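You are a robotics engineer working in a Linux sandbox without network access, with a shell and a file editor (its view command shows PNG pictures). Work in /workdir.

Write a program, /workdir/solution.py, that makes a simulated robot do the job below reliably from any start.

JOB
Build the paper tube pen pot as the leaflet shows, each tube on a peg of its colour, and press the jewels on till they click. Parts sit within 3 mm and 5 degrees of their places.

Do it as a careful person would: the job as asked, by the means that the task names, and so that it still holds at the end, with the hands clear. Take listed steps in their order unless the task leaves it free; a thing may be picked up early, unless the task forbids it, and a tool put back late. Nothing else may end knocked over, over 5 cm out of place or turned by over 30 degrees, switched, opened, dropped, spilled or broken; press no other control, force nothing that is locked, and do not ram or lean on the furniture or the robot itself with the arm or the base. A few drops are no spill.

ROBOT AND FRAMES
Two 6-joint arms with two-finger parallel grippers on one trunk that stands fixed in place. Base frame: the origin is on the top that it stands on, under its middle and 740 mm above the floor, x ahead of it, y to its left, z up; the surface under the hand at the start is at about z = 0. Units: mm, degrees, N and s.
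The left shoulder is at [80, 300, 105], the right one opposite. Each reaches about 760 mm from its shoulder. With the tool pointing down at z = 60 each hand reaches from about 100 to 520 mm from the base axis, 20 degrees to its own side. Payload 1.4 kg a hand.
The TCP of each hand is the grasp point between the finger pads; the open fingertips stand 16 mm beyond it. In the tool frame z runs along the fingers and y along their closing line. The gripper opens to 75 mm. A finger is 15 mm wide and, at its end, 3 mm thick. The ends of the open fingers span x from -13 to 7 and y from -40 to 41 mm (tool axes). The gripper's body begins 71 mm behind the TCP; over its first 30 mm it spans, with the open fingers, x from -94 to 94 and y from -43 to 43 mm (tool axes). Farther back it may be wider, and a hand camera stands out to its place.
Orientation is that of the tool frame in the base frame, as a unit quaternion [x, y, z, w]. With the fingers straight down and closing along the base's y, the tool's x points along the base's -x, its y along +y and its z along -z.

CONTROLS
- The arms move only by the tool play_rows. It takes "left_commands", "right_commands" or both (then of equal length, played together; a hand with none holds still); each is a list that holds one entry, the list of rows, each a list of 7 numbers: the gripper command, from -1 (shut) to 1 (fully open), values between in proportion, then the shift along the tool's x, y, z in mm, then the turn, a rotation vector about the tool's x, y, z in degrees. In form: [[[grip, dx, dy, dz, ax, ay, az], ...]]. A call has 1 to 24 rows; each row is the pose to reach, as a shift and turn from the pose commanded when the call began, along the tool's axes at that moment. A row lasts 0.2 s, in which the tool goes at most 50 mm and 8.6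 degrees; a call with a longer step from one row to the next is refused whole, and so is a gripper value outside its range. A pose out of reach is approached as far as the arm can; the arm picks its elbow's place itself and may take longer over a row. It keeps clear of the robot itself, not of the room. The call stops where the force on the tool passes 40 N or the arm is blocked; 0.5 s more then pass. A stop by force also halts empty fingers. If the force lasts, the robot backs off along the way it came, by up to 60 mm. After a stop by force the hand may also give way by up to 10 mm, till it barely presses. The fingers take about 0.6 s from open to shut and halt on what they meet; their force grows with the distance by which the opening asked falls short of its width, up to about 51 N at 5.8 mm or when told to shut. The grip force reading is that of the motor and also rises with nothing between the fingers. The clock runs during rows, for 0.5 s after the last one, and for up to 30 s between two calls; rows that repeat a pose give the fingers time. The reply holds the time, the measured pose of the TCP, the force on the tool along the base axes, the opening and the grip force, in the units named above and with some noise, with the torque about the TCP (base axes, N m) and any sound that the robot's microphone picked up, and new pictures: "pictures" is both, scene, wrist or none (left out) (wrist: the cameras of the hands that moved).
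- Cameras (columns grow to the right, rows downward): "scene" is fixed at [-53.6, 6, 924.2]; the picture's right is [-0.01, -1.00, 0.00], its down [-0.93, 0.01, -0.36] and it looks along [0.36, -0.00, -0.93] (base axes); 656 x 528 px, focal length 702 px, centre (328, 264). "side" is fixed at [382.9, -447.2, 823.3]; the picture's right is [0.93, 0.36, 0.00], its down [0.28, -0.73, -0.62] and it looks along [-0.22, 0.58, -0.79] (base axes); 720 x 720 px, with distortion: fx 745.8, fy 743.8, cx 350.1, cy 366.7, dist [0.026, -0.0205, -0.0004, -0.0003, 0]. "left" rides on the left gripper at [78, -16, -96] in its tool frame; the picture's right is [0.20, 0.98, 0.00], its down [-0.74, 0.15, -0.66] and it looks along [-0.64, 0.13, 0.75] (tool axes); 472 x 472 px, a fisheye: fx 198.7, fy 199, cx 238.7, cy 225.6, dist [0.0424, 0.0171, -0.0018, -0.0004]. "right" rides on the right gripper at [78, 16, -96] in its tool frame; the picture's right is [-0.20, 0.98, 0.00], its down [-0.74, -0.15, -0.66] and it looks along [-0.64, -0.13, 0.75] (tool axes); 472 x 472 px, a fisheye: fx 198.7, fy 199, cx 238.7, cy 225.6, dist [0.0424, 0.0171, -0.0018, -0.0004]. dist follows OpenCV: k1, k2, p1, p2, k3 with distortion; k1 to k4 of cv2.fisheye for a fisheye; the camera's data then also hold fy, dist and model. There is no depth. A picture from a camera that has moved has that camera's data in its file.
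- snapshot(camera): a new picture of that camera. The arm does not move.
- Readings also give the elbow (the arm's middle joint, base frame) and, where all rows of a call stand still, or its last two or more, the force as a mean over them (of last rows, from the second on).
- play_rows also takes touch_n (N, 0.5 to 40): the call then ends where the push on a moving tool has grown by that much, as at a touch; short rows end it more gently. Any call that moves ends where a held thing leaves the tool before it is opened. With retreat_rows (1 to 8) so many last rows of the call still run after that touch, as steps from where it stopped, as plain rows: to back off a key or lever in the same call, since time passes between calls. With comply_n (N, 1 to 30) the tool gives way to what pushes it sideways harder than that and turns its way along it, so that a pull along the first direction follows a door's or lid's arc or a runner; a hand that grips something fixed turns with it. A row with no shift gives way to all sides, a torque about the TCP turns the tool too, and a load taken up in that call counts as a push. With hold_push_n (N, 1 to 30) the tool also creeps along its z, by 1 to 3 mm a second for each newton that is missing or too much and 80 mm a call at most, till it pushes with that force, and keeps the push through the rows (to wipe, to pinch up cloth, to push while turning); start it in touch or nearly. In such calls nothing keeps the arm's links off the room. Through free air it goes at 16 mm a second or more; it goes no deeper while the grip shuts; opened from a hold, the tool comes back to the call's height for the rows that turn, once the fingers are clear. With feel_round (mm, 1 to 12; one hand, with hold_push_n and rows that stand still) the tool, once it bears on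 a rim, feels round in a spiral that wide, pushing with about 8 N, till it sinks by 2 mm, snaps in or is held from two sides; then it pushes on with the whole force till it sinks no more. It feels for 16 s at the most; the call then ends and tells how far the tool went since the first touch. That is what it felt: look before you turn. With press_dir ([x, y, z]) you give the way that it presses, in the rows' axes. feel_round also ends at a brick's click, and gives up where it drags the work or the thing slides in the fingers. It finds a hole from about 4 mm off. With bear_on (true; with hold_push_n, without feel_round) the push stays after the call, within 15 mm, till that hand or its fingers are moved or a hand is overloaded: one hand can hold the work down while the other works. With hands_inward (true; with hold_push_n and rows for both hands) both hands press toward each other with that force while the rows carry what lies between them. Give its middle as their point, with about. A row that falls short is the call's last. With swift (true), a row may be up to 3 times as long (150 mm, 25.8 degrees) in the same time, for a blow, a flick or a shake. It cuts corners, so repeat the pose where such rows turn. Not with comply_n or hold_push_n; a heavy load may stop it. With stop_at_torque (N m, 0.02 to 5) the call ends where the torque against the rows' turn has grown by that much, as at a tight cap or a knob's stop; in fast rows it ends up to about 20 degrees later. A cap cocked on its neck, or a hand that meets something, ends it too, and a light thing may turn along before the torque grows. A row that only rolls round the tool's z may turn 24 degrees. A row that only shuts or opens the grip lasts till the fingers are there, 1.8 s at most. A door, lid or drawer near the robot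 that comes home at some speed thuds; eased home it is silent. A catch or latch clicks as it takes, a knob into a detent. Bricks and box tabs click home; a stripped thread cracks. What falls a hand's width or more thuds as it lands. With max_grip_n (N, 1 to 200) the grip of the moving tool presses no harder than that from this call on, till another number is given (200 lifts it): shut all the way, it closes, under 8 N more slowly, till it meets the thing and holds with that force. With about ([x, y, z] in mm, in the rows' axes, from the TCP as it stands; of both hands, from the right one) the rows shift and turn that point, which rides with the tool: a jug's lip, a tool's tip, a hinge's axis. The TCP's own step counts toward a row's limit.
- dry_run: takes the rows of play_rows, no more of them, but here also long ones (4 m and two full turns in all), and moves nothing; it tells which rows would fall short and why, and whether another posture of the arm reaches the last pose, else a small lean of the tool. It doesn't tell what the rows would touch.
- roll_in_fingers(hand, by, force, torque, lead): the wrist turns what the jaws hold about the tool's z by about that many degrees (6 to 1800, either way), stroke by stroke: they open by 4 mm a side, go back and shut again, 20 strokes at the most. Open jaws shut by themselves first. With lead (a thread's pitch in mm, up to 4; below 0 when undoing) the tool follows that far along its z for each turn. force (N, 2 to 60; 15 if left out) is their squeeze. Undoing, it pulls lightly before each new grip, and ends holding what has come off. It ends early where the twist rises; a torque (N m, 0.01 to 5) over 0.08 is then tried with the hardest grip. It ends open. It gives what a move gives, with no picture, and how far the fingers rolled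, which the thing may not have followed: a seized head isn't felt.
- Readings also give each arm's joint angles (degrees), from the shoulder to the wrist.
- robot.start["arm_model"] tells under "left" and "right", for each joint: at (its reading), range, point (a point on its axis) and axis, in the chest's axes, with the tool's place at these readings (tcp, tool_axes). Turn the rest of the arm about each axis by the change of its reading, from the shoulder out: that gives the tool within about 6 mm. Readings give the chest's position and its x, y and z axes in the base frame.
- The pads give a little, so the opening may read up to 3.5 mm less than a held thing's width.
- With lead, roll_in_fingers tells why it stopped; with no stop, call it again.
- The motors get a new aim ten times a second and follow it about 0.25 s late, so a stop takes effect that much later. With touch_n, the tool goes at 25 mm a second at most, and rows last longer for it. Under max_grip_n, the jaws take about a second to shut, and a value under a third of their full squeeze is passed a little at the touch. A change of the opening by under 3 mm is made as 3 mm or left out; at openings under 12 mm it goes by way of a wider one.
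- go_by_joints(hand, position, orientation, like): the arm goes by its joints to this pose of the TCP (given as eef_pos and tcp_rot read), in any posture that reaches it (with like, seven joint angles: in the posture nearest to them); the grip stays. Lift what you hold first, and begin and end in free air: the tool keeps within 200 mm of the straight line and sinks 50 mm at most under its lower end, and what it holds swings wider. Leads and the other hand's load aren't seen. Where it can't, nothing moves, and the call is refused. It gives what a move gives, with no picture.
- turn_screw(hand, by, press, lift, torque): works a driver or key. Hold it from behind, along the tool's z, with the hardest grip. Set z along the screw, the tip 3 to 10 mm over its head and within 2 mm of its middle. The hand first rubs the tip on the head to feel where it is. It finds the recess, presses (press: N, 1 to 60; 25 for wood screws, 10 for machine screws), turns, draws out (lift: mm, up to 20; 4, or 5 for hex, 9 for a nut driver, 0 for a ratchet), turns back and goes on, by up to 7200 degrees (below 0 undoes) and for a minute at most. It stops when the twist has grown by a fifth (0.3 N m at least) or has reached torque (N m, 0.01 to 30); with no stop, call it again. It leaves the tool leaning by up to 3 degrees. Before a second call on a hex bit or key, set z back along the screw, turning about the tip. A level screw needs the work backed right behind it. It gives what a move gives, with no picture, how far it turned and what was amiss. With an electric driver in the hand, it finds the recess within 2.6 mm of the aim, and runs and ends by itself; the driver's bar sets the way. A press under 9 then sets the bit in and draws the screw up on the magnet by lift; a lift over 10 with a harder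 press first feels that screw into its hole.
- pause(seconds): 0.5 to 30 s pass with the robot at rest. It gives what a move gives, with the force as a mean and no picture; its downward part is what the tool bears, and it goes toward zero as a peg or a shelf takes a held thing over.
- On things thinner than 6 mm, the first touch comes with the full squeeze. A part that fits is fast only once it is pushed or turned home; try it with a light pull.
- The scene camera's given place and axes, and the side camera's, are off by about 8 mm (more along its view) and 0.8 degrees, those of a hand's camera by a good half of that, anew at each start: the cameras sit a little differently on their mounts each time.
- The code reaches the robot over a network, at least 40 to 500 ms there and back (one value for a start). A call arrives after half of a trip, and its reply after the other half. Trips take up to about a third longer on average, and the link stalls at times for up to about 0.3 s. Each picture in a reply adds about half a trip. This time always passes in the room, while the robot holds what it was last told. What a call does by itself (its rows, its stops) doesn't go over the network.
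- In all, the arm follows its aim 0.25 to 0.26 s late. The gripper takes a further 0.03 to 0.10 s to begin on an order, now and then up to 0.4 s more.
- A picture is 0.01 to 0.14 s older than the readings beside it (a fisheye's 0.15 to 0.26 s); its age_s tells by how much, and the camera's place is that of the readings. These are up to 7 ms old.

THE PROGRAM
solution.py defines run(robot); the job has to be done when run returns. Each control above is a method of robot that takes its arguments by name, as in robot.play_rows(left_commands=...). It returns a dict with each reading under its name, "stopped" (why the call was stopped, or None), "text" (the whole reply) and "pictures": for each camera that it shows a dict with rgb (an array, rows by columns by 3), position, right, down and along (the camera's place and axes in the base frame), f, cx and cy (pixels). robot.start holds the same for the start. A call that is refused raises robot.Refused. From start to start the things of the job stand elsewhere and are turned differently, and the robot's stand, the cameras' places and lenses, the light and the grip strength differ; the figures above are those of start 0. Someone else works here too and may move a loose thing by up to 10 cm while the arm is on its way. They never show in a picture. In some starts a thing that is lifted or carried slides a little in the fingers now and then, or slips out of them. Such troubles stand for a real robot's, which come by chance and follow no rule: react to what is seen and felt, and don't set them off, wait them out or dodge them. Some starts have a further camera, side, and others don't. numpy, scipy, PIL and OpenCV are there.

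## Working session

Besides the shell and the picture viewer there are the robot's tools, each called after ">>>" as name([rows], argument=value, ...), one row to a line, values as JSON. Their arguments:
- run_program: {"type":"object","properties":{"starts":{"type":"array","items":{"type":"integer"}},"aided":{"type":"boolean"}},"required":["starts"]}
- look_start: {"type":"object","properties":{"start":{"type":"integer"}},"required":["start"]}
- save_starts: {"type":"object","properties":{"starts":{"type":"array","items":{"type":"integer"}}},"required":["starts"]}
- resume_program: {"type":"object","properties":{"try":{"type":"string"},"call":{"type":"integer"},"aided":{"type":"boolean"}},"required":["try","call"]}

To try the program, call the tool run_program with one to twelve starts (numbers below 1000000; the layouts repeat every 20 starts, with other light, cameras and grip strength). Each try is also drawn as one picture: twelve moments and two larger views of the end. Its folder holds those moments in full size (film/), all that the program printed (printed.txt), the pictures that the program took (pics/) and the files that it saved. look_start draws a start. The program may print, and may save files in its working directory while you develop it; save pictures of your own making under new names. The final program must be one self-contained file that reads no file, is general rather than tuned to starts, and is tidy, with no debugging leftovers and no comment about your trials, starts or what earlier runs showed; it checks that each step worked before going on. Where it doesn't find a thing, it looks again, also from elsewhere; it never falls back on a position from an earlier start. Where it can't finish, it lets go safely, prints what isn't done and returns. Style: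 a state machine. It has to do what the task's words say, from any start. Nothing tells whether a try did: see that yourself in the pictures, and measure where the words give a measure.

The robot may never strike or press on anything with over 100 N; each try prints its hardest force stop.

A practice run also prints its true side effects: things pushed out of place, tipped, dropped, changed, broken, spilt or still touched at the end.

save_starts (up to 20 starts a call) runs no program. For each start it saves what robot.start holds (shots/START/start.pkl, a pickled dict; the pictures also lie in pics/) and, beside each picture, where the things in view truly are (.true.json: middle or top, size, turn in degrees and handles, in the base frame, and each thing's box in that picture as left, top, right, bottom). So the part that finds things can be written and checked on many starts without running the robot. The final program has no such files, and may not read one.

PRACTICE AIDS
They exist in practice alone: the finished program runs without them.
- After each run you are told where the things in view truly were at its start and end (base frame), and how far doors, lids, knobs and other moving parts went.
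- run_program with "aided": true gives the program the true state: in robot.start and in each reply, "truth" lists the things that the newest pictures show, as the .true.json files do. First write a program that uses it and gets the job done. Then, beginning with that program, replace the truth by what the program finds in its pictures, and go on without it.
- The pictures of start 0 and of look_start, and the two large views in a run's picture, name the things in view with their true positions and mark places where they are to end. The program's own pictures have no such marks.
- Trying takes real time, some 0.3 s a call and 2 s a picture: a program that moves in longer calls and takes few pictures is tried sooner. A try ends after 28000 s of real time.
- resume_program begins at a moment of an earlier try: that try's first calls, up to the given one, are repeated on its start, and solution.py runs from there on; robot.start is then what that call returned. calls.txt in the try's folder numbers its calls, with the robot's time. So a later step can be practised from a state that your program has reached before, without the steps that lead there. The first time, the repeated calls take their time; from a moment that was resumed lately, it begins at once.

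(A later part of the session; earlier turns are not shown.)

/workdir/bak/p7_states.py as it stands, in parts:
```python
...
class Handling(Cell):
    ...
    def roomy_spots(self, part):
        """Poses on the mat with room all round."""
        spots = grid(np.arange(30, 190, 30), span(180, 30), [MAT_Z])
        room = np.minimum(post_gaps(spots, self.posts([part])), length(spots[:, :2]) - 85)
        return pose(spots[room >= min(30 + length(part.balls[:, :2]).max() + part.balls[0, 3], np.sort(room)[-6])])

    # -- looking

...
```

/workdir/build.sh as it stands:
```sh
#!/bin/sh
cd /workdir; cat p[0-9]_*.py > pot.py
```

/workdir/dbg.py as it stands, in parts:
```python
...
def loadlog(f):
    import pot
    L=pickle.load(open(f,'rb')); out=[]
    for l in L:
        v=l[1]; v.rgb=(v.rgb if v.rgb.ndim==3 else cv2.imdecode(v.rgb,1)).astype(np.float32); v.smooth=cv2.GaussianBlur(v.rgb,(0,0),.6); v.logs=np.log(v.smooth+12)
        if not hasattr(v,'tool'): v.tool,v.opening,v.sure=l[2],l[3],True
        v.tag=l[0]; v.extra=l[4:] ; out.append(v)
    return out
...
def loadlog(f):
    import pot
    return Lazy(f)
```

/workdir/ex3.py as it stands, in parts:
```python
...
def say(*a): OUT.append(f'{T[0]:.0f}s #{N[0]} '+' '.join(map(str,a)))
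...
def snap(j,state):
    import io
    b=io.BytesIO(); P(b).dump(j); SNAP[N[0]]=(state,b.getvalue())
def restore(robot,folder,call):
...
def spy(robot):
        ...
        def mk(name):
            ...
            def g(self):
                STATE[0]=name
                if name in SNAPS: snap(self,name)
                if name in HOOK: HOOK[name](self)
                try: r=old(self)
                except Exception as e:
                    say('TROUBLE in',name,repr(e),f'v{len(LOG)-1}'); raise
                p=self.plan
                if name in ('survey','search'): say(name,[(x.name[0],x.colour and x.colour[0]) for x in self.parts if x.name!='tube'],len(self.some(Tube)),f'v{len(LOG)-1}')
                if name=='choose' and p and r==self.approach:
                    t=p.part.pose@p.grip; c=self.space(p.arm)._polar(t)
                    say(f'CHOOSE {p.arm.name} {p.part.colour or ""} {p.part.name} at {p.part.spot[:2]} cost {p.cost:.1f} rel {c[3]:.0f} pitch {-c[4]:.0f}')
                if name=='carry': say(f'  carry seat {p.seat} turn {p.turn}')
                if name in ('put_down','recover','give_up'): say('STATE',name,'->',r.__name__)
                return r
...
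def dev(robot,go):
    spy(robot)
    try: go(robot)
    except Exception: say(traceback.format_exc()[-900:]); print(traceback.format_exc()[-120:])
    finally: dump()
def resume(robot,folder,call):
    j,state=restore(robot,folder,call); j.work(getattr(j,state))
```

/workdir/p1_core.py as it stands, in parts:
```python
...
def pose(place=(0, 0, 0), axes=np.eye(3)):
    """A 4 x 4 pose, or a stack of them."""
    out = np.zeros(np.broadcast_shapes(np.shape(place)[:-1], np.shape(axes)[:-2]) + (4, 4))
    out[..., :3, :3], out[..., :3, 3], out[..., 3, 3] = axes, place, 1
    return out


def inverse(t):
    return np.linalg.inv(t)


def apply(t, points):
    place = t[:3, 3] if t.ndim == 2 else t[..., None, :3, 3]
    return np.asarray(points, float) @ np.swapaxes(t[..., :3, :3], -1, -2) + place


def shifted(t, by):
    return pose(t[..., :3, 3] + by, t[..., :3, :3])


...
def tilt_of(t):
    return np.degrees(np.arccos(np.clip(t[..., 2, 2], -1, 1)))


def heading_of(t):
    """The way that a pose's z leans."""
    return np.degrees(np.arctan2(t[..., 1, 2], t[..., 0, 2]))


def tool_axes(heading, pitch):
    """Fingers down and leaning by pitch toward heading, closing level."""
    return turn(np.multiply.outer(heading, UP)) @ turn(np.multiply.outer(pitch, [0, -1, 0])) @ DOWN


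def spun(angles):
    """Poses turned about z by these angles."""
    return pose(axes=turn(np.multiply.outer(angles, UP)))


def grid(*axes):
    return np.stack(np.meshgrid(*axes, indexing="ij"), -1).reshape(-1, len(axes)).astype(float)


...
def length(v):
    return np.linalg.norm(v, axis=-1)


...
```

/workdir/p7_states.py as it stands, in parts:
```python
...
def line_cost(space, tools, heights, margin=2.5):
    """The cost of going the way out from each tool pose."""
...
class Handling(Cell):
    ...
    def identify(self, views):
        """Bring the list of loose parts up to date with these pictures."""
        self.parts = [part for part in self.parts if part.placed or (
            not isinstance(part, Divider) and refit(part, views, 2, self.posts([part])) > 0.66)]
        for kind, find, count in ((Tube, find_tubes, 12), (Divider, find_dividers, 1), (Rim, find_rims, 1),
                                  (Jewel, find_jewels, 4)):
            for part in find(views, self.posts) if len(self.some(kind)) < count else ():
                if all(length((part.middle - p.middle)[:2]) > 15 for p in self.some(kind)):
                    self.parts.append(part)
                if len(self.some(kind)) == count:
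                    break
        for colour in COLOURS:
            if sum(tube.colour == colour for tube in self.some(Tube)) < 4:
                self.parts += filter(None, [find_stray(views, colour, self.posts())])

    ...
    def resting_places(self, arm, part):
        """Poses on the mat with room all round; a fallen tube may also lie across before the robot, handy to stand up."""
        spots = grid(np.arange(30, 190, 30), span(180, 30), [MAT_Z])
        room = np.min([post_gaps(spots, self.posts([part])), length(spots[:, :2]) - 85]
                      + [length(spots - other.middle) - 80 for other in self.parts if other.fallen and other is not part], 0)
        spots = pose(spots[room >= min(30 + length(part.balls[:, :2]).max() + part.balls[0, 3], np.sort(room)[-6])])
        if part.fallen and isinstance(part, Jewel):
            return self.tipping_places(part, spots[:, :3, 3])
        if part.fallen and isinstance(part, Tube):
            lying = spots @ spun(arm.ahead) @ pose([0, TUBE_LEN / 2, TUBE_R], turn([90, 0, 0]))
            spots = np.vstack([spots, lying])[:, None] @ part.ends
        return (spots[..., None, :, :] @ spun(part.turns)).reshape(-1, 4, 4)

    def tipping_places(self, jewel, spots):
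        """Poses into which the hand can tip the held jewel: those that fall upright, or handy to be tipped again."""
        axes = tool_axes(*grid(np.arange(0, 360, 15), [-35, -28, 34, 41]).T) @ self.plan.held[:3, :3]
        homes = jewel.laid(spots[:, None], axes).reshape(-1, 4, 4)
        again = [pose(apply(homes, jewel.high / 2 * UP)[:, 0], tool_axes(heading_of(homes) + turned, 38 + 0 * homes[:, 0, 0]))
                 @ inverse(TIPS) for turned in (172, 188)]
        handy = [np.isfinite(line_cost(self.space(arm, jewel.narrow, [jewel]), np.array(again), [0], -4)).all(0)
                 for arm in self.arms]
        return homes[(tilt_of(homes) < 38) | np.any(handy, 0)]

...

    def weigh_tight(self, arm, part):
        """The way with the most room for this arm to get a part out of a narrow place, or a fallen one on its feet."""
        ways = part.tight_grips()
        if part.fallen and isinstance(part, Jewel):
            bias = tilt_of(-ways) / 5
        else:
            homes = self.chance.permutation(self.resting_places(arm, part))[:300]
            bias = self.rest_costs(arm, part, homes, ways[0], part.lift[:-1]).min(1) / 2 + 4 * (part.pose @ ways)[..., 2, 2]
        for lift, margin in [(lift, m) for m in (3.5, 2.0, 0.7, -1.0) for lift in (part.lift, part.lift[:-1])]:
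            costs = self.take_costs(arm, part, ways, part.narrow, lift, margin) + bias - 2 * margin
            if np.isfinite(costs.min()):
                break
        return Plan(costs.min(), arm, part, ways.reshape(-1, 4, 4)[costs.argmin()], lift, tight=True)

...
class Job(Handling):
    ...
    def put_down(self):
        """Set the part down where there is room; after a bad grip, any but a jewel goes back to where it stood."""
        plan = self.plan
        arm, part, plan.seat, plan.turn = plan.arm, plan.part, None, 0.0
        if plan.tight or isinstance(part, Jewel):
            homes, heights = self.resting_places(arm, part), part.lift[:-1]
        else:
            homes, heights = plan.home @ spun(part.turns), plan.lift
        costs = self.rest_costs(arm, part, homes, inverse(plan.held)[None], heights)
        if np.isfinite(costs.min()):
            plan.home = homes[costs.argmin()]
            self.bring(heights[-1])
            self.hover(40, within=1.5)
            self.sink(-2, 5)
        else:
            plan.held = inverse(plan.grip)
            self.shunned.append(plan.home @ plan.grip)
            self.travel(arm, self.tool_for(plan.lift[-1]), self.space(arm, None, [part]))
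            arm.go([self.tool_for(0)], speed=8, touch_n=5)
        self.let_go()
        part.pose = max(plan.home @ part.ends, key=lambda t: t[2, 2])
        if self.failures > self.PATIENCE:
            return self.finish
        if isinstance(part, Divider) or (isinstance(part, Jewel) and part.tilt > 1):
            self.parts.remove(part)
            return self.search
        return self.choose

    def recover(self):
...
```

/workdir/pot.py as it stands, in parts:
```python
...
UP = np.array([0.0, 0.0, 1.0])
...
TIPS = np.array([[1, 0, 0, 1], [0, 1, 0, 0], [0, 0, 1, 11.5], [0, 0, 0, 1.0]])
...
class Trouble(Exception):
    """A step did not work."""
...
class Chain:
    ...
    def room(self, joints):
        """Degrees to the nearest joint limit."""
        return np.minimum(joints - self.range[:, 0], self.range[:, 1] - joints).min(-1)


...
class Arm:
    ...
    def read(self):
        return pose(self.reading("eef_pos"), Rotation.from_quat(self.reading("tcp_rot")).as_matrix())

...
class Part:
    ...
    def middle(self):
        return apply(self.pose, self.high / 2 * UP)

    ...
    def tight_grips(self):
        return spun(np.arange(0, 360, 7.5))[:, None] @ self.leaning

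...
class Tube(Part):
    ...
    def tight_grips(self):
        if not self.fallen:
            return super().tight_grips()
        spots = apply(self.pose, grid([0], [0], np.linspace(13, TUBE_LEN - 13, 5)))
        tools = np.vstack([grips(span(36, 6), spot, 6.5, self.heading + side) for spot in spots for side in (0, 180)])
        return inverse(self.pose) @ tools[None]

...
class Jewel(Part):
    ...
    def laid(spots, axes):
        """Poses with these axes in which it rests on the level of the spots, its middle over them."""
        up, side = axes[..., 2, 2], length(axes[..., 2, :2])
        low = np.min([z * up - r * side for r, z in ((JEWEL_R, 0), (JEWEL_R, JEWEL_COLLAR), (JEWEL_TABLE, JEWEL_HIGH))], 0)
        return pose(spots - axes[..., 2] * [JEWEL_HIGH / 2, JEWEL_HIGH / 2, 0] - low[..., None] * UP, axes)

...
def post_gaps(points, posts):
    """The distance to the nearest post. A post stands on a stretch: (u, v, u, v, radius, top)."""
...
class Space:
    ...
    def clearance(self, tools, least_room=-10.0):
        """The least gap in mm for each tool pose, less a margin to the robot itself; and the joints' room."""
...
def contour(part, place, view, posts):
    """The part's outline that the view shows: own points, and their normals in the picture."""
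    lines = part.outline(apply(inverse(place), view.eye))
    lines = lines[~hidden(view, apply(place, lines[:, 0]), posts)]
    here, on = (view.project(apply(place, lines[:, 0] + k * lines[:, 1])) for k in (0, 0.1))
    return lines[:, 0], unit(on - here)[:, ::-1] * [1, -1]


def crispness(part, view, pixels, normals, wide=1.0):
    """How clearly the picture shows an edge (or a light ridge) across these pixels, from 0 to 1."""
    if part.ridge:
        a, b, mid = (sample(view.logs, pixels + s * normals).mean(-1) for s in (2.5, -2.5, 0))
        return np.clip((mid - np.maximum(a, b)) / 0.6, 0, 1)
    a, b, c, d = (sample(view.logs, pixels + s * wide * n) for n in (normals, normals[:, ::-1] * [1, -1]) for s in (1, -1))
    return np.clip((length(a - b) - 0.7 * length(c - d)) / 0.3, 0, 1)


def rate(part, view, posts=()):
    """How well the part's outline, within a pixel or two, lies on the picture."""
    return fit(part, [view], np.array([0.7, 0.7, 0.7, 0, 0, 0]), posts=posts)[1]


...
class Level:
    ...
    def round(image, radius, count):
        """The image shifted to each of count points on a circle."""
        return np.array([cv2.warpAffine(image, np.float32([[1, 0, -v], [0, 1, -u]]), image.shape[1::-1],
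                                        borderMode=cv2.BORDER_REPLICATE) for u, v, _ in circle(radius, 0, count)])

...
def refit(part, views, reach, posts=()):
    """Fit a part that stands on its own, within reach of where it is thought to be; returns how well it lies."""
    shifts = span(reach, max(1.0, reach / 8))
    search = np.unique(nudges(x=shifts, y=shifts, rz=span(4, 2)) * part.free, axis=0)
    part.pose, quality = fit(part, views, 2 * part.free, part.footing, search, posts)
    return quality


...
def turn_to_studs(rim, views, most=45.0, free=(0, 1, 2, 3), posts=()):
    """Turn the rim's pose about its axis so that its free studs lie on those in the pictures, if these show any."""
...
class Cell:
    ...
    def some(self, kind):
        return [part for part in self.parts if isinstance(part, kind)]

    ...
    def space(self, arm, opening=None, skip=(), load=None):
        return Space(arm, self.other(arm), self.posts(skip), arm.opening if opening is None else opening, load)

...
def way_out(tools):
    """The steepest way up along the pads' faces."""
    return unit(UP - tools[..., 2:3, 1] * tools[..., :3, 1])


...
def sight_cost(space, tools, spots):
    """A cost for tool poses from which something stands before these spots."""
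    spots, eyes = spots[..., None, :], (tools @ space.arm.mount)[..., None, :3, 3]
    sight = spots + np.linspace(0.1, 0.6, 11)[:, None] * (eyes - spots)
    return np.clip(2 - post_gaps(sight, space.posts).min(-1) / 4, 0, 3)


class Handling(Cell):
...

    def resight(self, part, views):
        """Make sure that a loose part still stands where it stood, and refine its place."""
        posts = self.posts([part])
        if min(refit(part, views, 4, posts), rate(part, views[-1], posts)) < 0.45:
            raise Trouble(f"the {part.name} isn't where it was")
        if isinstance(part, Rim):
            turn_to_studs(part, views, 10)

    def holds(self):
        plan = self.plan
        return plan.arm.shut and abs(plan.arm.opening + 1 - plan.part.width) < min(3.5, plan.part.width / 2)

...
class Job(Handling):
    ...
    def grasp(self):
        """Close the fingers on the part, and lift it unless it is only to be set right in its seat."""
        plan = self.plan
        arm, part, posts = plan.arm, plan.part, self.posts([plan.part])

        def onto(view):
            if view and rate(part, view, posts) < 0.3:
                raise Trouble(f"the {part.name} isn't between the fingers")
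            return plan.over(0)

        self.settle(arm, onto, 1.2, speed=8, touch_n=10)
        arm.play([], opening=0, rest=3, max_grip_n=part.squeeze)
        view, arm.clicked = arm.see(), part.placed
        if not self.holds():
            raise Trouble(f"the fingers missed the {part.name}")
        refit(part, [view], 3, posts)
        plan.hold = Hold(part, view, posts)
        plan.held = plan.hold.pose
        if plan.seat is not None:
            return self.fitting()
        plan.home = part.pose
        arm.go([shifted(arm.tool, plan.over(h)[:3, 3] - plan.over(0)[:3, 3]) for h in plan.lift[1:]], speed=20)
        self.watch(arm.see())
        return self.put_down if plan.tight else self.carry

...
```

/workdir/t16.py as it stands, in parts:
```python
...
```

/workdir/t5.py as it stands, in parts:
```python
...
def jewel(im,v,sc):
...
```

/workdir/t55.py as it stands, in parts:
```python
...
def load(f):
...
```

```bash
cd /workdir && python - <<'EOF'
s=open('p7_states.py').read()
old=s[s.index("        again = [pose(apply(homes"):s.index("        return homes[(tilt_of(homes) < 38)")]
new='''        again = pose(apply(homes, [jewel.high / 2 * UP])[:, 0]) @ spun(heading_of(homes))
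        again = again @ pose(axes=tool_axes([172, 188], [38, 38]))[:, None] @ inverse(TIPS)
        handy = [np.isfinite(line_cost(self.space(arm, jewel.narrow, [jewel]), again, (0, 40))).all(0) for arm in self.arms]
'''
s=s.replace(old,new)
open('p7_states.py','w').write(s)
EOF
./build.sh; (AT=1 N=1 timeout 570 python t59.py 1 11 0 3 7 > v/mc1.txt 2>&1;  N=1 timeout 400 python t59.py 3 10 11 12 13 14 15 16 17 18 19 >> v/mc1.txt 2>&1 ) &  N=2 timeout 570 python t59.py 2 0 1 2 3 4 5 6 7 8 9 > v/mc2.txt 2>&1; wait; cat v/mc1.txt v/mc2.txt
```

```text
11 180 at [76. 16.] h0 [l c35 180>103>122 [147. -83.]] [r c12 121>45>0 [150.  61.]] j DONE 14s
0 180 at [76. 16.] h0 [l c35 180>137>122 [ 179. -145.]] [r c13 121>45>0 [149.  64.]] j DONE 15s
3 180 at [76. 16.] h0 [l c33 180>103>122 [155.  65.]] [l c13 121>45>0 [123. 121.]] j DONE 13s
7 180 at [76. 16.] h0 [r c32 180>131>122 [ 88. 172.]] [l c13 122>45>0 [153.  56.]] j DONE 14s
10 122 at [121. -97.] h144 [r c21 121>80>90 [179. -39.]] [l c6 89>20>0 [181.   0.]] j DONE 9s
11 180 at [204. -94.] h68 [r c22 179>103>122 [ 154. -185.]] [l c12 122>52>90 [119. 173.]] [l c8 90>21>0 [178.   2.]] j DONE 10s
12 90 at [177. -43.] h-117 [r c5 90>14>0 [  89. -119.]] j DONE 4s
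13 180 at [ 51. 103.] h149 [l c24 180>111>122 [179. -56.]] [r c12 122>114>122 [185. -25.]] [r c11 122>115>122 [186. -29.]] [r c11 122>115>122 [187. -24.]] [r c11 122>115>122 [186. -25.]] [r c11 122>115>122 [182. -26.]] [r c11 121>114>122 [184. -26.]] [r c11 121>114>122 [183. -25.]] [r c11 122>115>122 [185. -24.]] LEFT None 22s
14 180 at [173. -61.] h30 [r c22 180>104>122 [153.  56.]] [l c11 121>45>0 [150. -60.]] j DONE 8s
15 90 at [ 64. 132.] h-177 [l c8 90>21>0 [151.  57.]] j DONE 4s
16 122 at [-11. -85.] h-171 [l c20 122>53>90 [177. -11.]] [l c9 90>21>0 [178.  -1.]] j DONE 7s
17 122 at [-24. 129.] h-140 [r c17 121>114>122 [184.   5.]] [r c11 122>115>122 [186.   6.]] [r c11 122>115>122 [181.   5.]] [l c12 121>45>0 [155.  90.]] j DONE 11s
18 90 at [157. -76.] h-52 [r c8 90>21>0 [120. -90.]] j DONE 3s
19 122 at [142. -51.] h-57 [r c14 122>114>122 [  89. -112.]] [r c13 122>115>122 [182.   6.]] [r c11 121>114>122 [184.   9.]] [r c11 121>114>122 [186.   3.]] [r c11 122>115>122 [182.   7.]] [r c11 122>115>122 [182.   7.]] [r c11 122>115>122 [189.   7.]] [r c11 122>115>122 [184.   1.]] [r c11 122>115>122 [185.   4.]] LEFT None 21s
0 90 at [ -45. -141.] h160 [r c18 89>34>0 [182.   2.]] j DONE 4s
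0 90 at [  0. 203.] h133 [l c22 90>43>0 [150.  65.]] j DONE 4s
1 180 at [137. -67.] h-12 [r c22 180>104>122 [152.  56.]] [l c11 122>46>0 [150. -60.]] j DONE 7s
1 122 at [  3. -95.] h119 [l c24 121>74>90 [177. 142.]] [l c6 90>21>0 [153.  56.]] j DONE 7s
2 90 at [80. 25.] h112 [l c15 90>14>0 [125.  87.]] j DONE 5s
2 90 at [33. 97.] h-11 [l c16 91>50>90 [150. -53.]] [r c6 90>21>0 [  89. -121.]] j DONE 7s
3 122 at [145.  50.] h-60 [r c14 121>114>122 [116. -81.]] [r c12 121>114>122 [190. -22.]] [r c11 121>114>122 [186. -29.]] [r c11 122>115>122 [183. -28.]] [r c11 122>115>122 [185. -23.]] [r c11 122>115>122 [183. -22.]] [r c11 122>115>122 [182. -25.]] [r c11 121>114>122 [179. -22.]] [r c11 122>115>122 [184. -26.]] LEFT None 22s
3 180 at [158. 107.] h-22 [l c22 179>104>122 [120.  97.]] [l c16 122>66>90 [ 142. -171.]] [r c9 90>21>0 [180. -32.]] j DONE 10s
4 122 at [145. -61.] h173 [r c19 122>86>90 [155.  55.]] [l c5 89>13>0 [ 88. 117.]] j DONE 7s
4 180 at [114. -64.] h-33 [l c22 180>111>122 [147. 149.]] [l c12 122>53>90 [155. -53.]] [r c5 90>14>0 [150.  59.]] j DONE 13s
5 90 at [ 45. -80.] h172 [r c11 90>50>90 [185. -67.]] [l c5 90>21>0 [121.  91.]] j DONE 7s
5 180 at [ 28. -81.] h-93 [r c24 180>104>122 [ 154. -183.]] [l c11 122>46>0 [180. 151.]] j DONE 10s
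6 122 at [ 102. -135.] h-117 [r c12 121>45>0 [ 121. -179.]] j DONE 3s
6 180 at [113. -43.] h101 [r c22 180>104>122 [ 123. -185.]] [l c11 121>45>0 [121. 180.]] j DONE 7s
7 122 at [ 104. -117.] h-140 [r c13 122>60>90 [123.  87.]] [l c7 90>21>0 [119.  85.]] j DONE 8s
7 122 at [122. 156.] h-67 [r c11 121>114>122 [181.  10.]] [r c11 122>53>90 [131. 152.]] [l c7 90>22>0 [179. -25.]] j DONE 12s
8 180 at [65. 97.] h27 [l c22 179>103>122 [152.  68.]] [l c13 122>45>0 [152.  63.]] j DONE 9s
8 180 at [  97. -171.] h114 [r c22 180>173>180 [182. -31.]] [r c22 179>173>180 [183. -31.]] [r c22 180>173>180 [181. -31.]] [r c22 179>172>180 [180. -30.]] [r c22 180>173>180 [180. -30.]] [r c22 180>173>180 [179. -30.]] [r c22 180>173>180 [180. -32.]] [r c22 179>173>180 [183. -31.]] [r c22 179>173>180 [180. -29.]] LEFT None 25s
9 122 at [175.  -9.] h-31 [r c22 122>86>90 [151. 113.]] [l c6 90>14>0 [119.  90.]] j DONE 6s
9 180 at [ 92. -52.] h-98 [r c22 180>104>122 [ 122. -185.]] [r c13 122>46>0 [ 119. -182.]] j DONE 7s
```

```bash
cd /workdir && python - <<'EOF'
s=open('p7_states.py').read()
s=s.replace('''            return self.tipping_places(part, spots[:, :3, 3])
''','''            axes = tool_axes(*grid(np.arange(0, 360, 15), [-35, -28, 34, 41]).T) @ self.plan.held[:3, :3]
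            return part.laid(spots[:, None, :3, 3], axes).reshape(-1, 4, 4)
''')
s=s.replace('''        """Poses on the mat with room all round; a fallen tube may also lie across before the robot, handy to stand up."""
''','''        """Poses on the mat with room all round.

        A fallen tube may also lie across before the robot, handy to stand up; a toppled jewel is tipped as far as
        the hand can tip.
        """
''')
old=s[s.index("    def tipping_places"):s.index("    def weigh_tight")]
new='''    def unhandy(self, jewel, homes):
        """In which of these poses a jewel would fall on its side so that no hand could tip it further."""
        tools = pose(apply(homes, [jewel.high / 2 * UP])[:, 0]) @ spun(heading_of(homes))
        tools = tools @ pose(axes=tool_axes([172, 188], [38, 38]))[:, None] @ inverse(TIPS)
        costs = [line_cost(self.space(arm, jewel.narrow, [jewel]), tools, (0, 40)).max(0) for arm in self.arms]
        return (tilt_of(homes) > jewel.steady) & np.isinf(costs).all(0)

    def rest_costs(self, arm, part, homes, ways, heights):
        """For each of these tool poses (the part's frame), the cost of setting the part down in each of the homes."""
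        costs = line_cost(self.space(arm, part.width + 13, [part]), homes @ ways[:, None], heights)
        costs += length(homes[:, :2, 3] - [130, 0]) / 150 + tilt_of(homes[:, None] @ part.ends).min(1) / 3
        return costs + 6 * self.unhandy(part, homes) if part.fallen and isinstance(part, Jewel) else costs

'''
s=s.replace(old,new)
s=s.replace("bias = tilt_of(-ways) / 5","bias = tilt_of(-ways) / 3")
open('p7_states.py','w').write(s)
EOF
./build.sh; (AT=1 N=1 timeout 570 python t59.py 1 11 0 3 7 > v/mc1.txt 2>&1;  N=2 timeout 400 python t59.py 3 10 11 12 13 14 15 16 17 18 19 >> v/mc1.txt 2>&1 ) &  N=2 timeout 570 python t59.py 2 0 1 2 3 4 5 6 7 8 9 > v/mc2.txt 2>&1; wait; cat v/mc1.txt v/mc2.txt
```

```text
11 180 at [76. 16.] h0 [l c54 180>103>122 [147. -83.]] [r c23 121>45>0 [150.  61.]] j DONE 14s
0 180 at [76. 16.] h0 [l c58 180>137>122 [ 179. -145.]] [r c24 121>45>0 [149.  64.]] j DONE 14s
3 180 at [76. 16.] h0 [l c51 180>103>122 [155.  65.]] [l c24 121>45>0 [123. 121.]] j DONE 14s
7 180 at [76. 16.] h0 [r c54 180>131>122 [ 88. 172.]] [l c24 122>45>0 [153.  56.]] j DONE 15s
10 122 at [121. -97.] h144 [r c37 121>80>90 [179. -39.]] [l c12 89>20>0 [181.   0.]] j DONE 9s
10 180 at [ 17. -92.] h64 [r c51 180>111>122 [121. -92.]] [r c40 122>92>90 [180.  -8.]] [l c13 90>14>0 [149.  58.]] j DONE 16s
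11 180 at [204. -94.] h68 [r c41 179>103>122 [156. -95.]] [l c22 122>53>90 [118. 174.]] [l c21 90>35>0 [178.   2.]] j DONE 10s
11 122 at [117.  70.] h-114 [l c32 122>74>90 [124. 185.]] [r c12 90>21>0 [121. -89.]] j DONE 7s
12 90 at [177. -43.] h-117 [r c12 90>14>0 [  89. -119.]] j DONE 4s
12 122 at [ 62. -90.] h-83 [r c23 121>45>0 [150.  60.]] j DONE 4s
13 180 at [ 51. 103.] h149 [l c42 180>103>122 [121.  94.]] [l c23 122>46>0 [119. 122.]] j DONE 10s
13 90 at [105. 138.] h29 [l c24 90>49>90 [153. -52.]] [r c12 90>21>0 [  93. -150.]] j DONE 10s
14 180 at [173. -61.] h30 [r c41 180>104>122 [154.  57.]] [l c22 121>45>0 [150. -60.]] j DONE 9s
14 180 at [ 24. 188.] h66 [r c44 180>103>122 [ 154. -185.]] [l c22 122>46>0 [120. 183.]] j DONE 8s
15 90 at [ 64. 132.] h-177 [l c15 90>21>0 [151.  57.]] j DONE 4s
15 122 at [174. -74.] h-11 [l c39 122>93>90 [ 148. -176.]] [r c15 90>21>0 [152. -60.]] j DONE 6s
16 122 at [-11. -85.] h-171 [l c32 122>53>90 [177. -11.]] [l c16 90>21>0 [178.  -1.]] j DONE 8s
16 90 at [93. 41.] h50 [l c16 90>21>0 [181.  -0.]] j DONE 4s
17 122 at [-24. 129.] h-140 [r c28 121>45>0 [  89. -119.]] j DONE 3s
17 180 at [-17. 180.] h-153 [l c46 179>104>122 [151.  69.]] [r c24 122>45>0 [  92. -119.]] j DONE 7s
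18 90 at [157. -76.] h-52 [r c16 90>21>0 [120. -90.]] j DONE 3s
18 180 at [82. 83.] h-161 [l c41 179>105>122 [152.  67.]] [l c24 121>45>0 [152.  62.]] j DONE 10s
19 122 at [142. -51.] h-57 [r c25 122>45>0 [182.   2.]] j DONE 7s
19 90 at [186. -13.] h90 [l c12 90>14>0 [119.  91.]] j DONE 4s
0 90 at [ -45. -141.] h160 [l c25 91>22>0 [122.  92.]] j DONE 4s
0 90 at [  0. 203.] h133 [l c33 90>43>0 [150.  65.]] j DONE 4s
1 180 at [137. -67.] h-12 [r c41 180>104>122 [153.  56.]] [l c22 122>46>0 [150. -60.]] j DONE 7s
1 122 at [  3. -95.] h119 [l c38 121>74>90 [177. 142.]] [l c13 90>21>0 [153.  56.]] j DONE 7s
2 90 at [80. 25.] h112 [l c21 90>14>0 [125.  87.]] j DONE 4s
2 90 at [33. 97.] h-11 [l c28 91>50>90 [150. -53.]] [r c12 90>21>0 [  89. -121.]] j DONE 7s
3 122 at [145.  50.] h-60 [r c26 121>45>0 [179.   3.]] j DONE 3s
3 180 at [158. 107.] h-22 [l c41 179>104>122 [120.  97.]] [l c31 122>66>90 [ 142. -171.]] [r c17 90>21>0 [180. -32.]] j DONE 12s
4 122 at [145. -61.] h173 [r c35 122>86>90 [155.  55.]] [l c12 89>13>0 [ 88. 117.]] j DONE 8s
4 180 at [114. -64.] h-33 [l c41 180>103>122 [153. 191.]] [r c22 122>46>0 [ 121. -180.]] j DONE 8s
5 90 at [ 45. -80.] h172 [r c22 90>50>90 [185. -67.]] [l c12 90>21>0 [121.  91.]] j DONE 7s
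5 180 at [ 28. -81.] h-93 [r c42 180>104>122 [ 154. -183.]] [l c22 122>46>0 [180. 151.]] j DONE 10s
6 122 at [ 102. -135.] h-117 [r c22 121>45>0 [ 121. -179.]] j DONE 4s
6 180 at [113. -43.] h101 [r c41 180>103>122 [154. -95.]] [r c23 121>45>0 [ 151. -120.]] j DONE 7s
7 122 at [ 104. -117.] h-140 [r c24 122>60>90 [123.  87.]] [l c14 90>21>0 [119.  85.]] j DONE 8s
7 122 at [122. 156.] h-67 [r c22 121>45>0 [  91. -117.]] j DONE 4s
8 180 at [65. 97.] h27 [l c41 179>103>122 [152.  68.]] [l c24 122>45>0 [152.  63.]] j DONE 10s
8 180 at [  97. -171.] h114 [r c41 180>104>122 [126. -97.]] [r c39 122>92>90 [181.  -8.]] [l c13 90>14>0 [181.  29.]] j DONE 10s
9 122 at [175.  -9.] h-31 [r c38 122>86>90 [151. 113.]] [l c12 90>14>0 [119.  90.]] j DONE 7s
9 180 at [ 92. -52.] h-98 [r c41 180>104>122 [ 122. -185.]] [r c23 122>46>0 [ 119. -182.]] j DONE 8s
```

```bash
cd /workdir && python - <<'EOF'
s=open('p7_states.py').read()
s=s.replace('''        if isinstance(part, Divider) or (isinstance(part, Jewel) and part.tilt > 1):
            self.parts.remove(part)
            return self.search
        return self.choose
''','''        return self.search if isinstance(part, Divider) or (isinstance(part, Jewel) and part.tilt > 1) else self.choose
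''')
s=s.replace("not isinstance(part, Divider) and refit(part, views, 2","not isinstance(part, (Divider, Jewel)) and refit(part, views, 2")
open('p7_states.py','w').write(s)
s=open('ex3.py').read()
s=s.replace("say(name,[(x.name[0],x.colour and x.colour[0]) for x in self.parts if x.name!='tube'],","say(name,[(x.name[0],*np.r_[x.middle[:2],x.tilt,x.heading if x.fallen else 0].round().astype(int).tolist()) for x in self.parts if x.name!='tube' and not x.placed],")
open('ex3.py','w').write(s)
EOF
./build.sh; python -c "
import pickle; S=pickle.load(open('runs/036_start171/snap.pkl','rb')); print([(k,v[0]) for k,v in S.items() if k>300])"; cat > solution.py <<'EOF'
import sys
sys.path.insert(0,'/workdir')
from ex3 import *
def run(robot):
    dev(robot,lambda r: resume(r,'036_start171',360))
EOF
sed -n 358,364p runs/036_start171/calls.txt
```

```text
[(302, 'choose'), (311, 'carry'), (312, 'recover'), (314, 'search'), (325, 'choose'), (344, 'choose'), (351, 'carry'), (352, 'press_on'), (360, 'search'), (371, 'search'), (382, 'search'), (393, 'search'), (405, 'search'), (416, 'search'), (427, 'finish')]
358 701.4 s play_rows
359 702.9 s play_rows
360 704.6 s play_rows
361 707.2 s play_rows
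362 709.3 s play_rows
363 712.4 s play_rows
364 714.6 s play_rows
```

>>> resume_program(try="036_start171", call=360)

```text
start 171: the program ran to its end; ended at 1048 s after 94 calls; force stops 0; side effects: none; picture: runs/037_start171/film.png
truly, at the start (base frame, mm): gold paper tube middle [304.0, 165.0, 53.0], turned -90.0 degrees; black paper tube middle [249.0, 112.0, 53.0], turned -90.0 degrees; purple paper tube middle [249.0, -171.0, 53.0], turned -90.0 degrees; purple paper tube middle [304.0, 218.0, 53.0], turned -90.0 degrees; black paper tube middle [304.0, -171.0, 53.0], turned -90.0 degrees; gold paper tube middle [249.0, 218.0, 53.0], turned -90.0 degrees; gold paper tube middle [249.0, -118.0, 53.0], turned -90.0 degrees; black paper tube middle [249.0, -224.0, 53.0], turned -90.0 degrees; purple paper tube middle [304.0, -224.0, 53.0], turned -90.0 degrees; purple paper tube middle [249.0, 165.0, 53.0], turned -90.0 degrees; black paper tube middle [304.0, 112.0, 53.0], turned -90.0 degrees; gold paper tube middle [304.0, -118.0, 53.0], turned -90.0 degrees; glitter rim middle [442.0, 178.0, 20.0], turned 75.0 degrees; pot divider middle [409.0, -3.0, 68.0], turned -90.0 degrees; red jewel middle [494.0, 25.0, 16.0], turned 51.0 degrees; red jewel middle [377.0, -40.0, 16.0], turned 125.0 degrees
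truly, at the end (base frame, mm): gold paper tube middle [297.0, 36.0, 67.0], turned -105.0 degrees; black paper tube middle [259.0, -32.0, 67.0], turned -60.0 degrees; purple paper tube middle [248.0, -14.0, 67.0], turned -76.0 degrees; purple paper tube middle [326.0, 7.0, 67.0], turned -135.0 degrees; black paper tube middle [316.0, -32.0, 67.0], turned -60.0 degrees; gold paper tube middle [277.0, 36.0, 67.0], turned -105.0 degrees; gold paper tube middle [277.0, -42.0, 67.0], turned -29.0 degrees; black paper tube middle [258.0, 26.0, 67.0], turned -48.0 degrees; purple paper tube middle [248.0, 7.0, 67.0], turned 0.0 degrees; purple paper tube middle [326.0, -14.0, 67.0], turned -180.0 degrees; black paper tube middle [316.0, 26.0, 67.0], turned -90.0 degrees; gold paper tube middle [298.0, -42.0, 67.0], turned -75.0 degrees; glitter rim middle [289.0, -3.0, 115.0], turned -1.0 degrees; pot divider middle [287.0, -3.0, 82.0], turned -90.0 degrees; red jewel middle [261.0, -30.0, 130.0], turned 52.0 degrees; red jewel middle [316.0, 25.0, 130.0], turned 122.0 degrees
Not done: 1 jewel (the jewel isn't where it was).
```

```bash
cd /workdir && cut -c1-230 runs/037_start171/out.txt
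```

```text
736s #371 search [('j', 76, 17, 180, -18)] 12 v8
736s #371 CHOOSE left  jewel at [76.1 16.5] cost 56.3 rel 73 pitch -14
770s #378 TROUBLE in approach Trouble("the jewel isn't where it was") v14
773s #380 STATE recover -> search
807s #392 search [('j', 76, 17, 180, -18)] 12 v23
807s #392 CHOOSE left  jewel at [75.9 16.7] cost 59.1 rel 67 pitch -14
848s #397 TROUBLE in approach Trouble("the jewel isn't where it was") v27
851s #399 STATE recover -> search
884s #410 search [('j', 76, 17, 180, -3)] 12 v36
884s #410 CHOOSE left  jewel at [76.2 16.5] cost 59.7 rel 66 pitch -14
936s #423 TROUBLE in approach Trouble("the jewel isn't where it was") v48
939s #425 STATE recover -> search
972s #437 search [('j', 76, 17, 180, -34)] 12 v57
972s #437 CHOOSE left  jewel at [76.1 16.7] cost 64.7 rel 72 pitch -14
1013s #441 TROUBLE in approach Trouble("the jewel isn't where it was") v60
1016s #443 STATE recover -> search
1048s #454 search [('j', 76, 17, 180, -41)] 12 v69
1048s #454 TROUBLE in choose Trouble('no arm can bring a jewel to its place') v69
1048s #454 STATE give_up -> finish
1048s #454 cpu 142
```

```bash
cd /workdir && python t16.py 037_start171 9,10,12,14,24,27,37,48,60 4 400
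```

```text
(no output)
```

View /workdir/v/a.png

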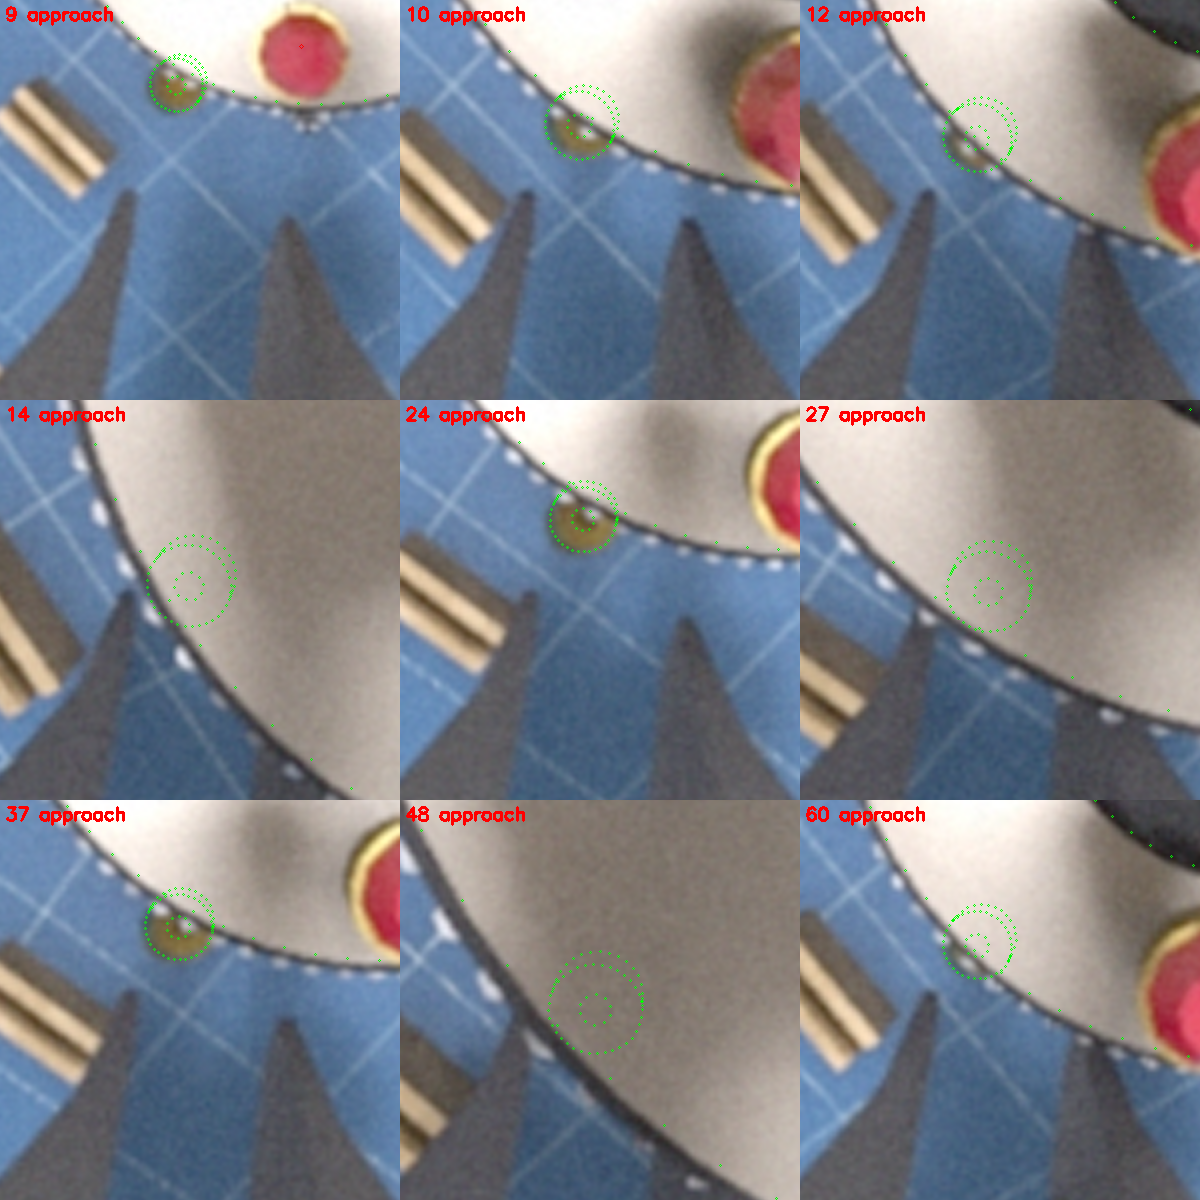

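```bash
cd /workdir && cat > t61.py <<'EOF'
from ex3 import *
j,st=restore(None,'037_start171',371)
p=[x for x in j.some(Jewel) if not x.placed][0]; print(p.middle,p.tilt)
ways=p.tight_grips(); G=grid(p.heading+np.arange(0,360,7.5),[0,7,-7,12,-12],[-35,-28,-14,0,12,24,34,41])
for a in j.arms:
    sp=j.space(a,p.narrow,[p]); T=(p.pose@ways)[0]
    gaps=np.min([sp.clearance(shifted(T,h*way_out(T)))[0] for h in p.lift[:-1]],0); room=np.min([sp.clearance(shifted(T,h*way_out(T)))[1] for h in p.lift[:-1]],0)
    ok=np.nonzero((gaps>-1)&(room>2.5))[0]
    eyes=(T@a.mount)[:,:3,3]
    for k in ok[np.argsort(-gaps[ok])][:25]:
        line=p.middle+np.linspace(.1,.9,17)[:,None]*(eyes[k]-p.middle)
        print(a.name,G[k],'gap',gaps[k].round(1),'room',room[k].round(),'sight',post_gaps(line,sp.posts).min().round(1),eyes[k])
    print(len(ok))
EOF
python t61.py
```

```text
[76.1 16.5 15.9] 180.0
left [ 26.8  -7.  -14. ] gap 3.3 room 5.0 sight -7.2 [ 31.2  -8.7 149.3]
left [ 34.3  -7.  -14. ] gap 2.1 room 10.0 sight -5.5 [ 34.9 -14.4 149.3]
left [ 34.3 -12.  -14. ] gap 2.0 room 18.0 sight -9.1 [ 28.3  -4.7 149.9]
left [ 41.8  -7.  -14. ] gap 1.0 room 14.0 sight -1.5 [ 39.3 -19.5 149.3]
left [ 41.8 -12.  -14. ] gap 0.8 room 22.0 sight -6.7 [ 31.5 -10.7 149.9]
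left [ 34.3 -12.  -28. ] gap 0.7 room 9.0 sight 10.1 [ 54.   15.1 158.4]
left [ 71.8  12.  -28. ] gap 0.6 room 4.0 sight 16.3 [115.5 -16.5 150.6]
left [ 41.8  -7.  -28. ] gap 0.5 room 9.0 sight 13.3 [ 62.7   2.9 157.9]
left [ 71.8  12.  -35. ] gap 0.5 room 8.0 sight 16.8 [121.   -0.7 151.9]
left [ 79.3  12.  -35. ] gap 0.5 room 16.0 sight 17.0 [122.9   5.3 151.9]
left [ 41.8 -12.  -28. ] gap 0.4 room 16.0 sight 9.9 [ 54.4  12.2 158.4]
left [ 41.8  -7.  -35. ] gap 0.4 room 5.0 sight 14.2 [ 75.1  14.2 159.2]
left [ 79.3  12.  -28. ] gap 0.4 room 12.0 sight 16.6 [119.5 -11.1 150.6]
left [ 86.8  12.  -28. ] gap 0.4 room 6.0 sight 16.8 [122.7  -5.2 150.6]
left [ 64.3   7.  -35. ] gap 0.4 room 8.0 sight 15.9 [107.5  -1.2 154.7]
left [ 86.8  12.  -14. ] gap 0.4 room 4.0 sight 16.0 [119.1 -37.4 142.2]
left [ 41.8 -12.  -35. ] gap 0.2 room 12.0 sight 13.8 [ 66.7  23.5 159.7]
left [259.3 -12.   41. ] gap 0.2 room 14.0 sight 16.6 [ 90.5 150.1  55.6]
left [251.8 -12.   41. ] gap 0.2 room 4.0 sight 17.7 [107.8 147.1  55.6]
left [ 64.3   7.  -28. ] gap 0.2 room 6.0 sight 15.3 [100.1 -16.2 153.4]
left [ 71.8   7.  -28. ] gap 0.2 room 13.0 sight 15.6 [104.2 -12.8 153.4]
left [266.8 -12.   34. ] gap 0.1 room 16.0 sight 15.5 [ 76.  145.9  71.3]
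left [ 49.3   0.  -35. ] gap 0.1 room 3.0 sight 14.8 [ 88.8   2.6 156.8]
left [ 34.3 -12.  -35. ] gap -0.0 room 3.0 sight 13.9 [ 67.7  24.7 159.7]
left [ 49.3  -7.  -14. ] gap -0.1 room 18.0 sight 1.8 [ 44.3 -24.  149.3]
44
0
```

```bash
cd /workdir && python - <<'EOF'
s=open('p7_states.py').read()
s=s.replace("np.linspace(0.1, 0.6, 11)[:, None] * (eyes - spots)","np.linspace(0.1, 0.85, 16)[:, None] * (eyes - spots)")
old=s[s.index("    def resight(self"):s.index("    def holds(self)")]
new='''    def resight(self, part, views):
        """Make sure that a loose part still stands where it stood, and refine its place, unless the pot hides it."""
        posts = self.posts([part])
        views = [view for view in views if in_sight(part, view, posts)]
        if views and min(refit(part, views, 4, posts), rate(part, views[-1], posts)) < 0.45:
            raise Trouble(f"the {part.name} isn't where it was")
        if isinstance(part, Rim):
            turn_to_studs(part, views, 10)

'''
s=s.replace(old,new)
s=s.replace("if view and rate(part, view, posts) < 0.3:","if view and in_sight(part, view, posts) and rate(part, view, posts) < 0.3:")
s=s.replace("        refit(part, [view], 3, posts)\n        plan.hold","        if in_sight(part, view, posts):\n            refit(part, [view], 3, posts)\n        plan.hold")
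open('p7_states.py','w').write(s)
s=open('p5_see.py').read()
s=s.replace('''def crispness(''','''def in_sight(part, view, posts):
    return len(contour(part, part.pose, view, posts)[0]) >= 20


def crispness(''')
open('p5_see.py','w').write(s)
EOF
./build.sh; cat > t62.py <<'EOF'
import sys,glob,collections
from dbg import *
from pot import *
for run in sys.argv[1:]:
    L=loadlog(f'runs/{run}/log.pkl'); d=collections.defaultdict(list)
    for i,l in enumerate(L.L):
        if l[0] in('approach','grasp') and l[5] is not None and l[6] is None:
            v=l[1]; v.rgb=np.zeros((472,472,3)); base,parts,fx=l[4]; p=parts[l[5]]
            posts=fx+[q for x in [base]+parts if x is not p for q in x.posts()]
            d[p.name].append(len(contour(p,p.pose,v,posts)[0]))
    print(run,{k:(min(x),int(np.median(x))) if '037' not in run else x for k,x in d.items()})
EOF
python t62.py 037_start171 036_start171 036_start163 036_start164 036_start175 028_start147 019_start67
```

```text
037_start171 {'jewel': [38, 25, 23, 14, 24, 0, 42, 50, 40, 0, 39, 46, 52, 30, 67, 32, 47, 24, 43, 39, 26, 0, 47, 17, 12]}
036_start171 {'tube': (92, 110), 'rim': (113, 126), 'divider': (71, 92), 'jewel': (38, 46)}
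036_start163 {'tube': (70, 110), 'rim': (112, 122), 'divider': (72, 92), 'jewel': (37, 46)}
036_start164 {'tube': (42, 110), 'rim': (111, 122), 'divider': (71, 92), 'jewel': (36, 46)}
036_start175 {'tube': (73, 110), 'rim': (109, 121), 'divider': (78, 92), 'jewel': (35, 46)}
028_start147 {'tube': (68, 110), 'rim': (107, 123), 'divider': (71, 92), 'jewel': (37, 46)}
019_start67 {'tube': (68, 110), 'rim': (106, 122), 'divider': (71, 92), 'jewel': (36, 47)}
```

```bash
cd /workdir && sed -i 's/posts)\[0\]) >= 20/posts)[0]) >= 30/' p5_see.py && ./build.sh
```

```text
(no output)
```

>>> resume_program(try="036_start171", call=360)

```text
start 171: the program ran to its end; ended at 1069 s after 144 calls; force stops 0; side effects: none; picture: runs/038_start171/film.png
truly, at the start (base frame, mm): gold paper tube middle [304.0, 165.0, 53.0], turned -90.0 degrees; black paper tube middle [249.0, 112.0, 53.0], turned -90.0 degrees; purple paper tube middle [249.0, -171.0, 53.0], turned -90.0 degrees; purple paper tube middle [304.0, 218.0, 53.0], turned -90.0 degrees; black paper tube middle [304.0, -171.0, 53.0], turned -90.0 degrees; gold paper tube middle [249.0, 218.0, 53.0], turned -90.0 degrees; gold paper tube middle [249.0, -118.0, 53.0], turned -90.0 degrees; black paper tube middle [249.0, -224.0, 53.0], turned -90.0 degrees; purple paper tube middle [304.0, -224.0, 53.0], turned -90.0 degrees; purple paper tube middle [249.0, 165.0, 53.0], turned -90.0 degrees; black paper tube middle [304.0, 112.0, 53.0], turned -90.0 degrees; gold paper tube middle [304.0, -118.0, 53.0], turned -90.0 degrees; glitter rim middle [442.0, 178.0, 20.0], turned 75.0 degrees; pot divider middle [409.0, -3.0, 68.0], turned -90.0 degrees; red jewel middle [494.0, 25.0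, 16.0], turned 51.0 degrees; red jewel middle [377.0, -40.0, 16.0], turned 125.0 degrees
truly, at the end (base frame, mm): gold paper tube middle [297.0, 36.0, 67.0], turned -105.0 degrees; black paper tube middle [258.0, -32.0, 67.0], turned -60.0 degrees; purple paper tube middle [248.0, -14.0, 67.0], turned -75.0 degrees; purple paper tube middle [326.0, 8.0, 67.0], turned -135.0 degrees; black paper tube middle [316.0, -31.0, 67.0], turned -60.0 degrees; gold paper tube middle [277.0, 36.0, 67.0], turned -105.0 degrees; gold paper tube middle [277.0, -42.0, 67.0], turned -29.0 degrees; black paper tube middle [258.0, 26.0, 67.0], turned -48.0 degrees; purple paper tube middle [248.0, 7.0, 67.0], turned 0.0 degrees; purple paper tube middle [326.0, -14.0, 67.0], turned -180.0 degrees; black paper tube middle [316.0, 26.0, 67.0], turned -90.0 degrees; gold paper tube middle [298.0, -42.0, 67.0], turned -75.0 degrees; glitter rim middle [288.0, -2.0, 115.0], turned 1.0 degrees; pot divider middle [287.0, -3.0, 82.0], turned -90.0 degrees; red jewel middle [261.0, -30.0, 130.0], turned 53.0 degrees; red jewel middle [316.0, 26.0, 130.0], turned 124.0 degrees
The pen pot is built.
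```

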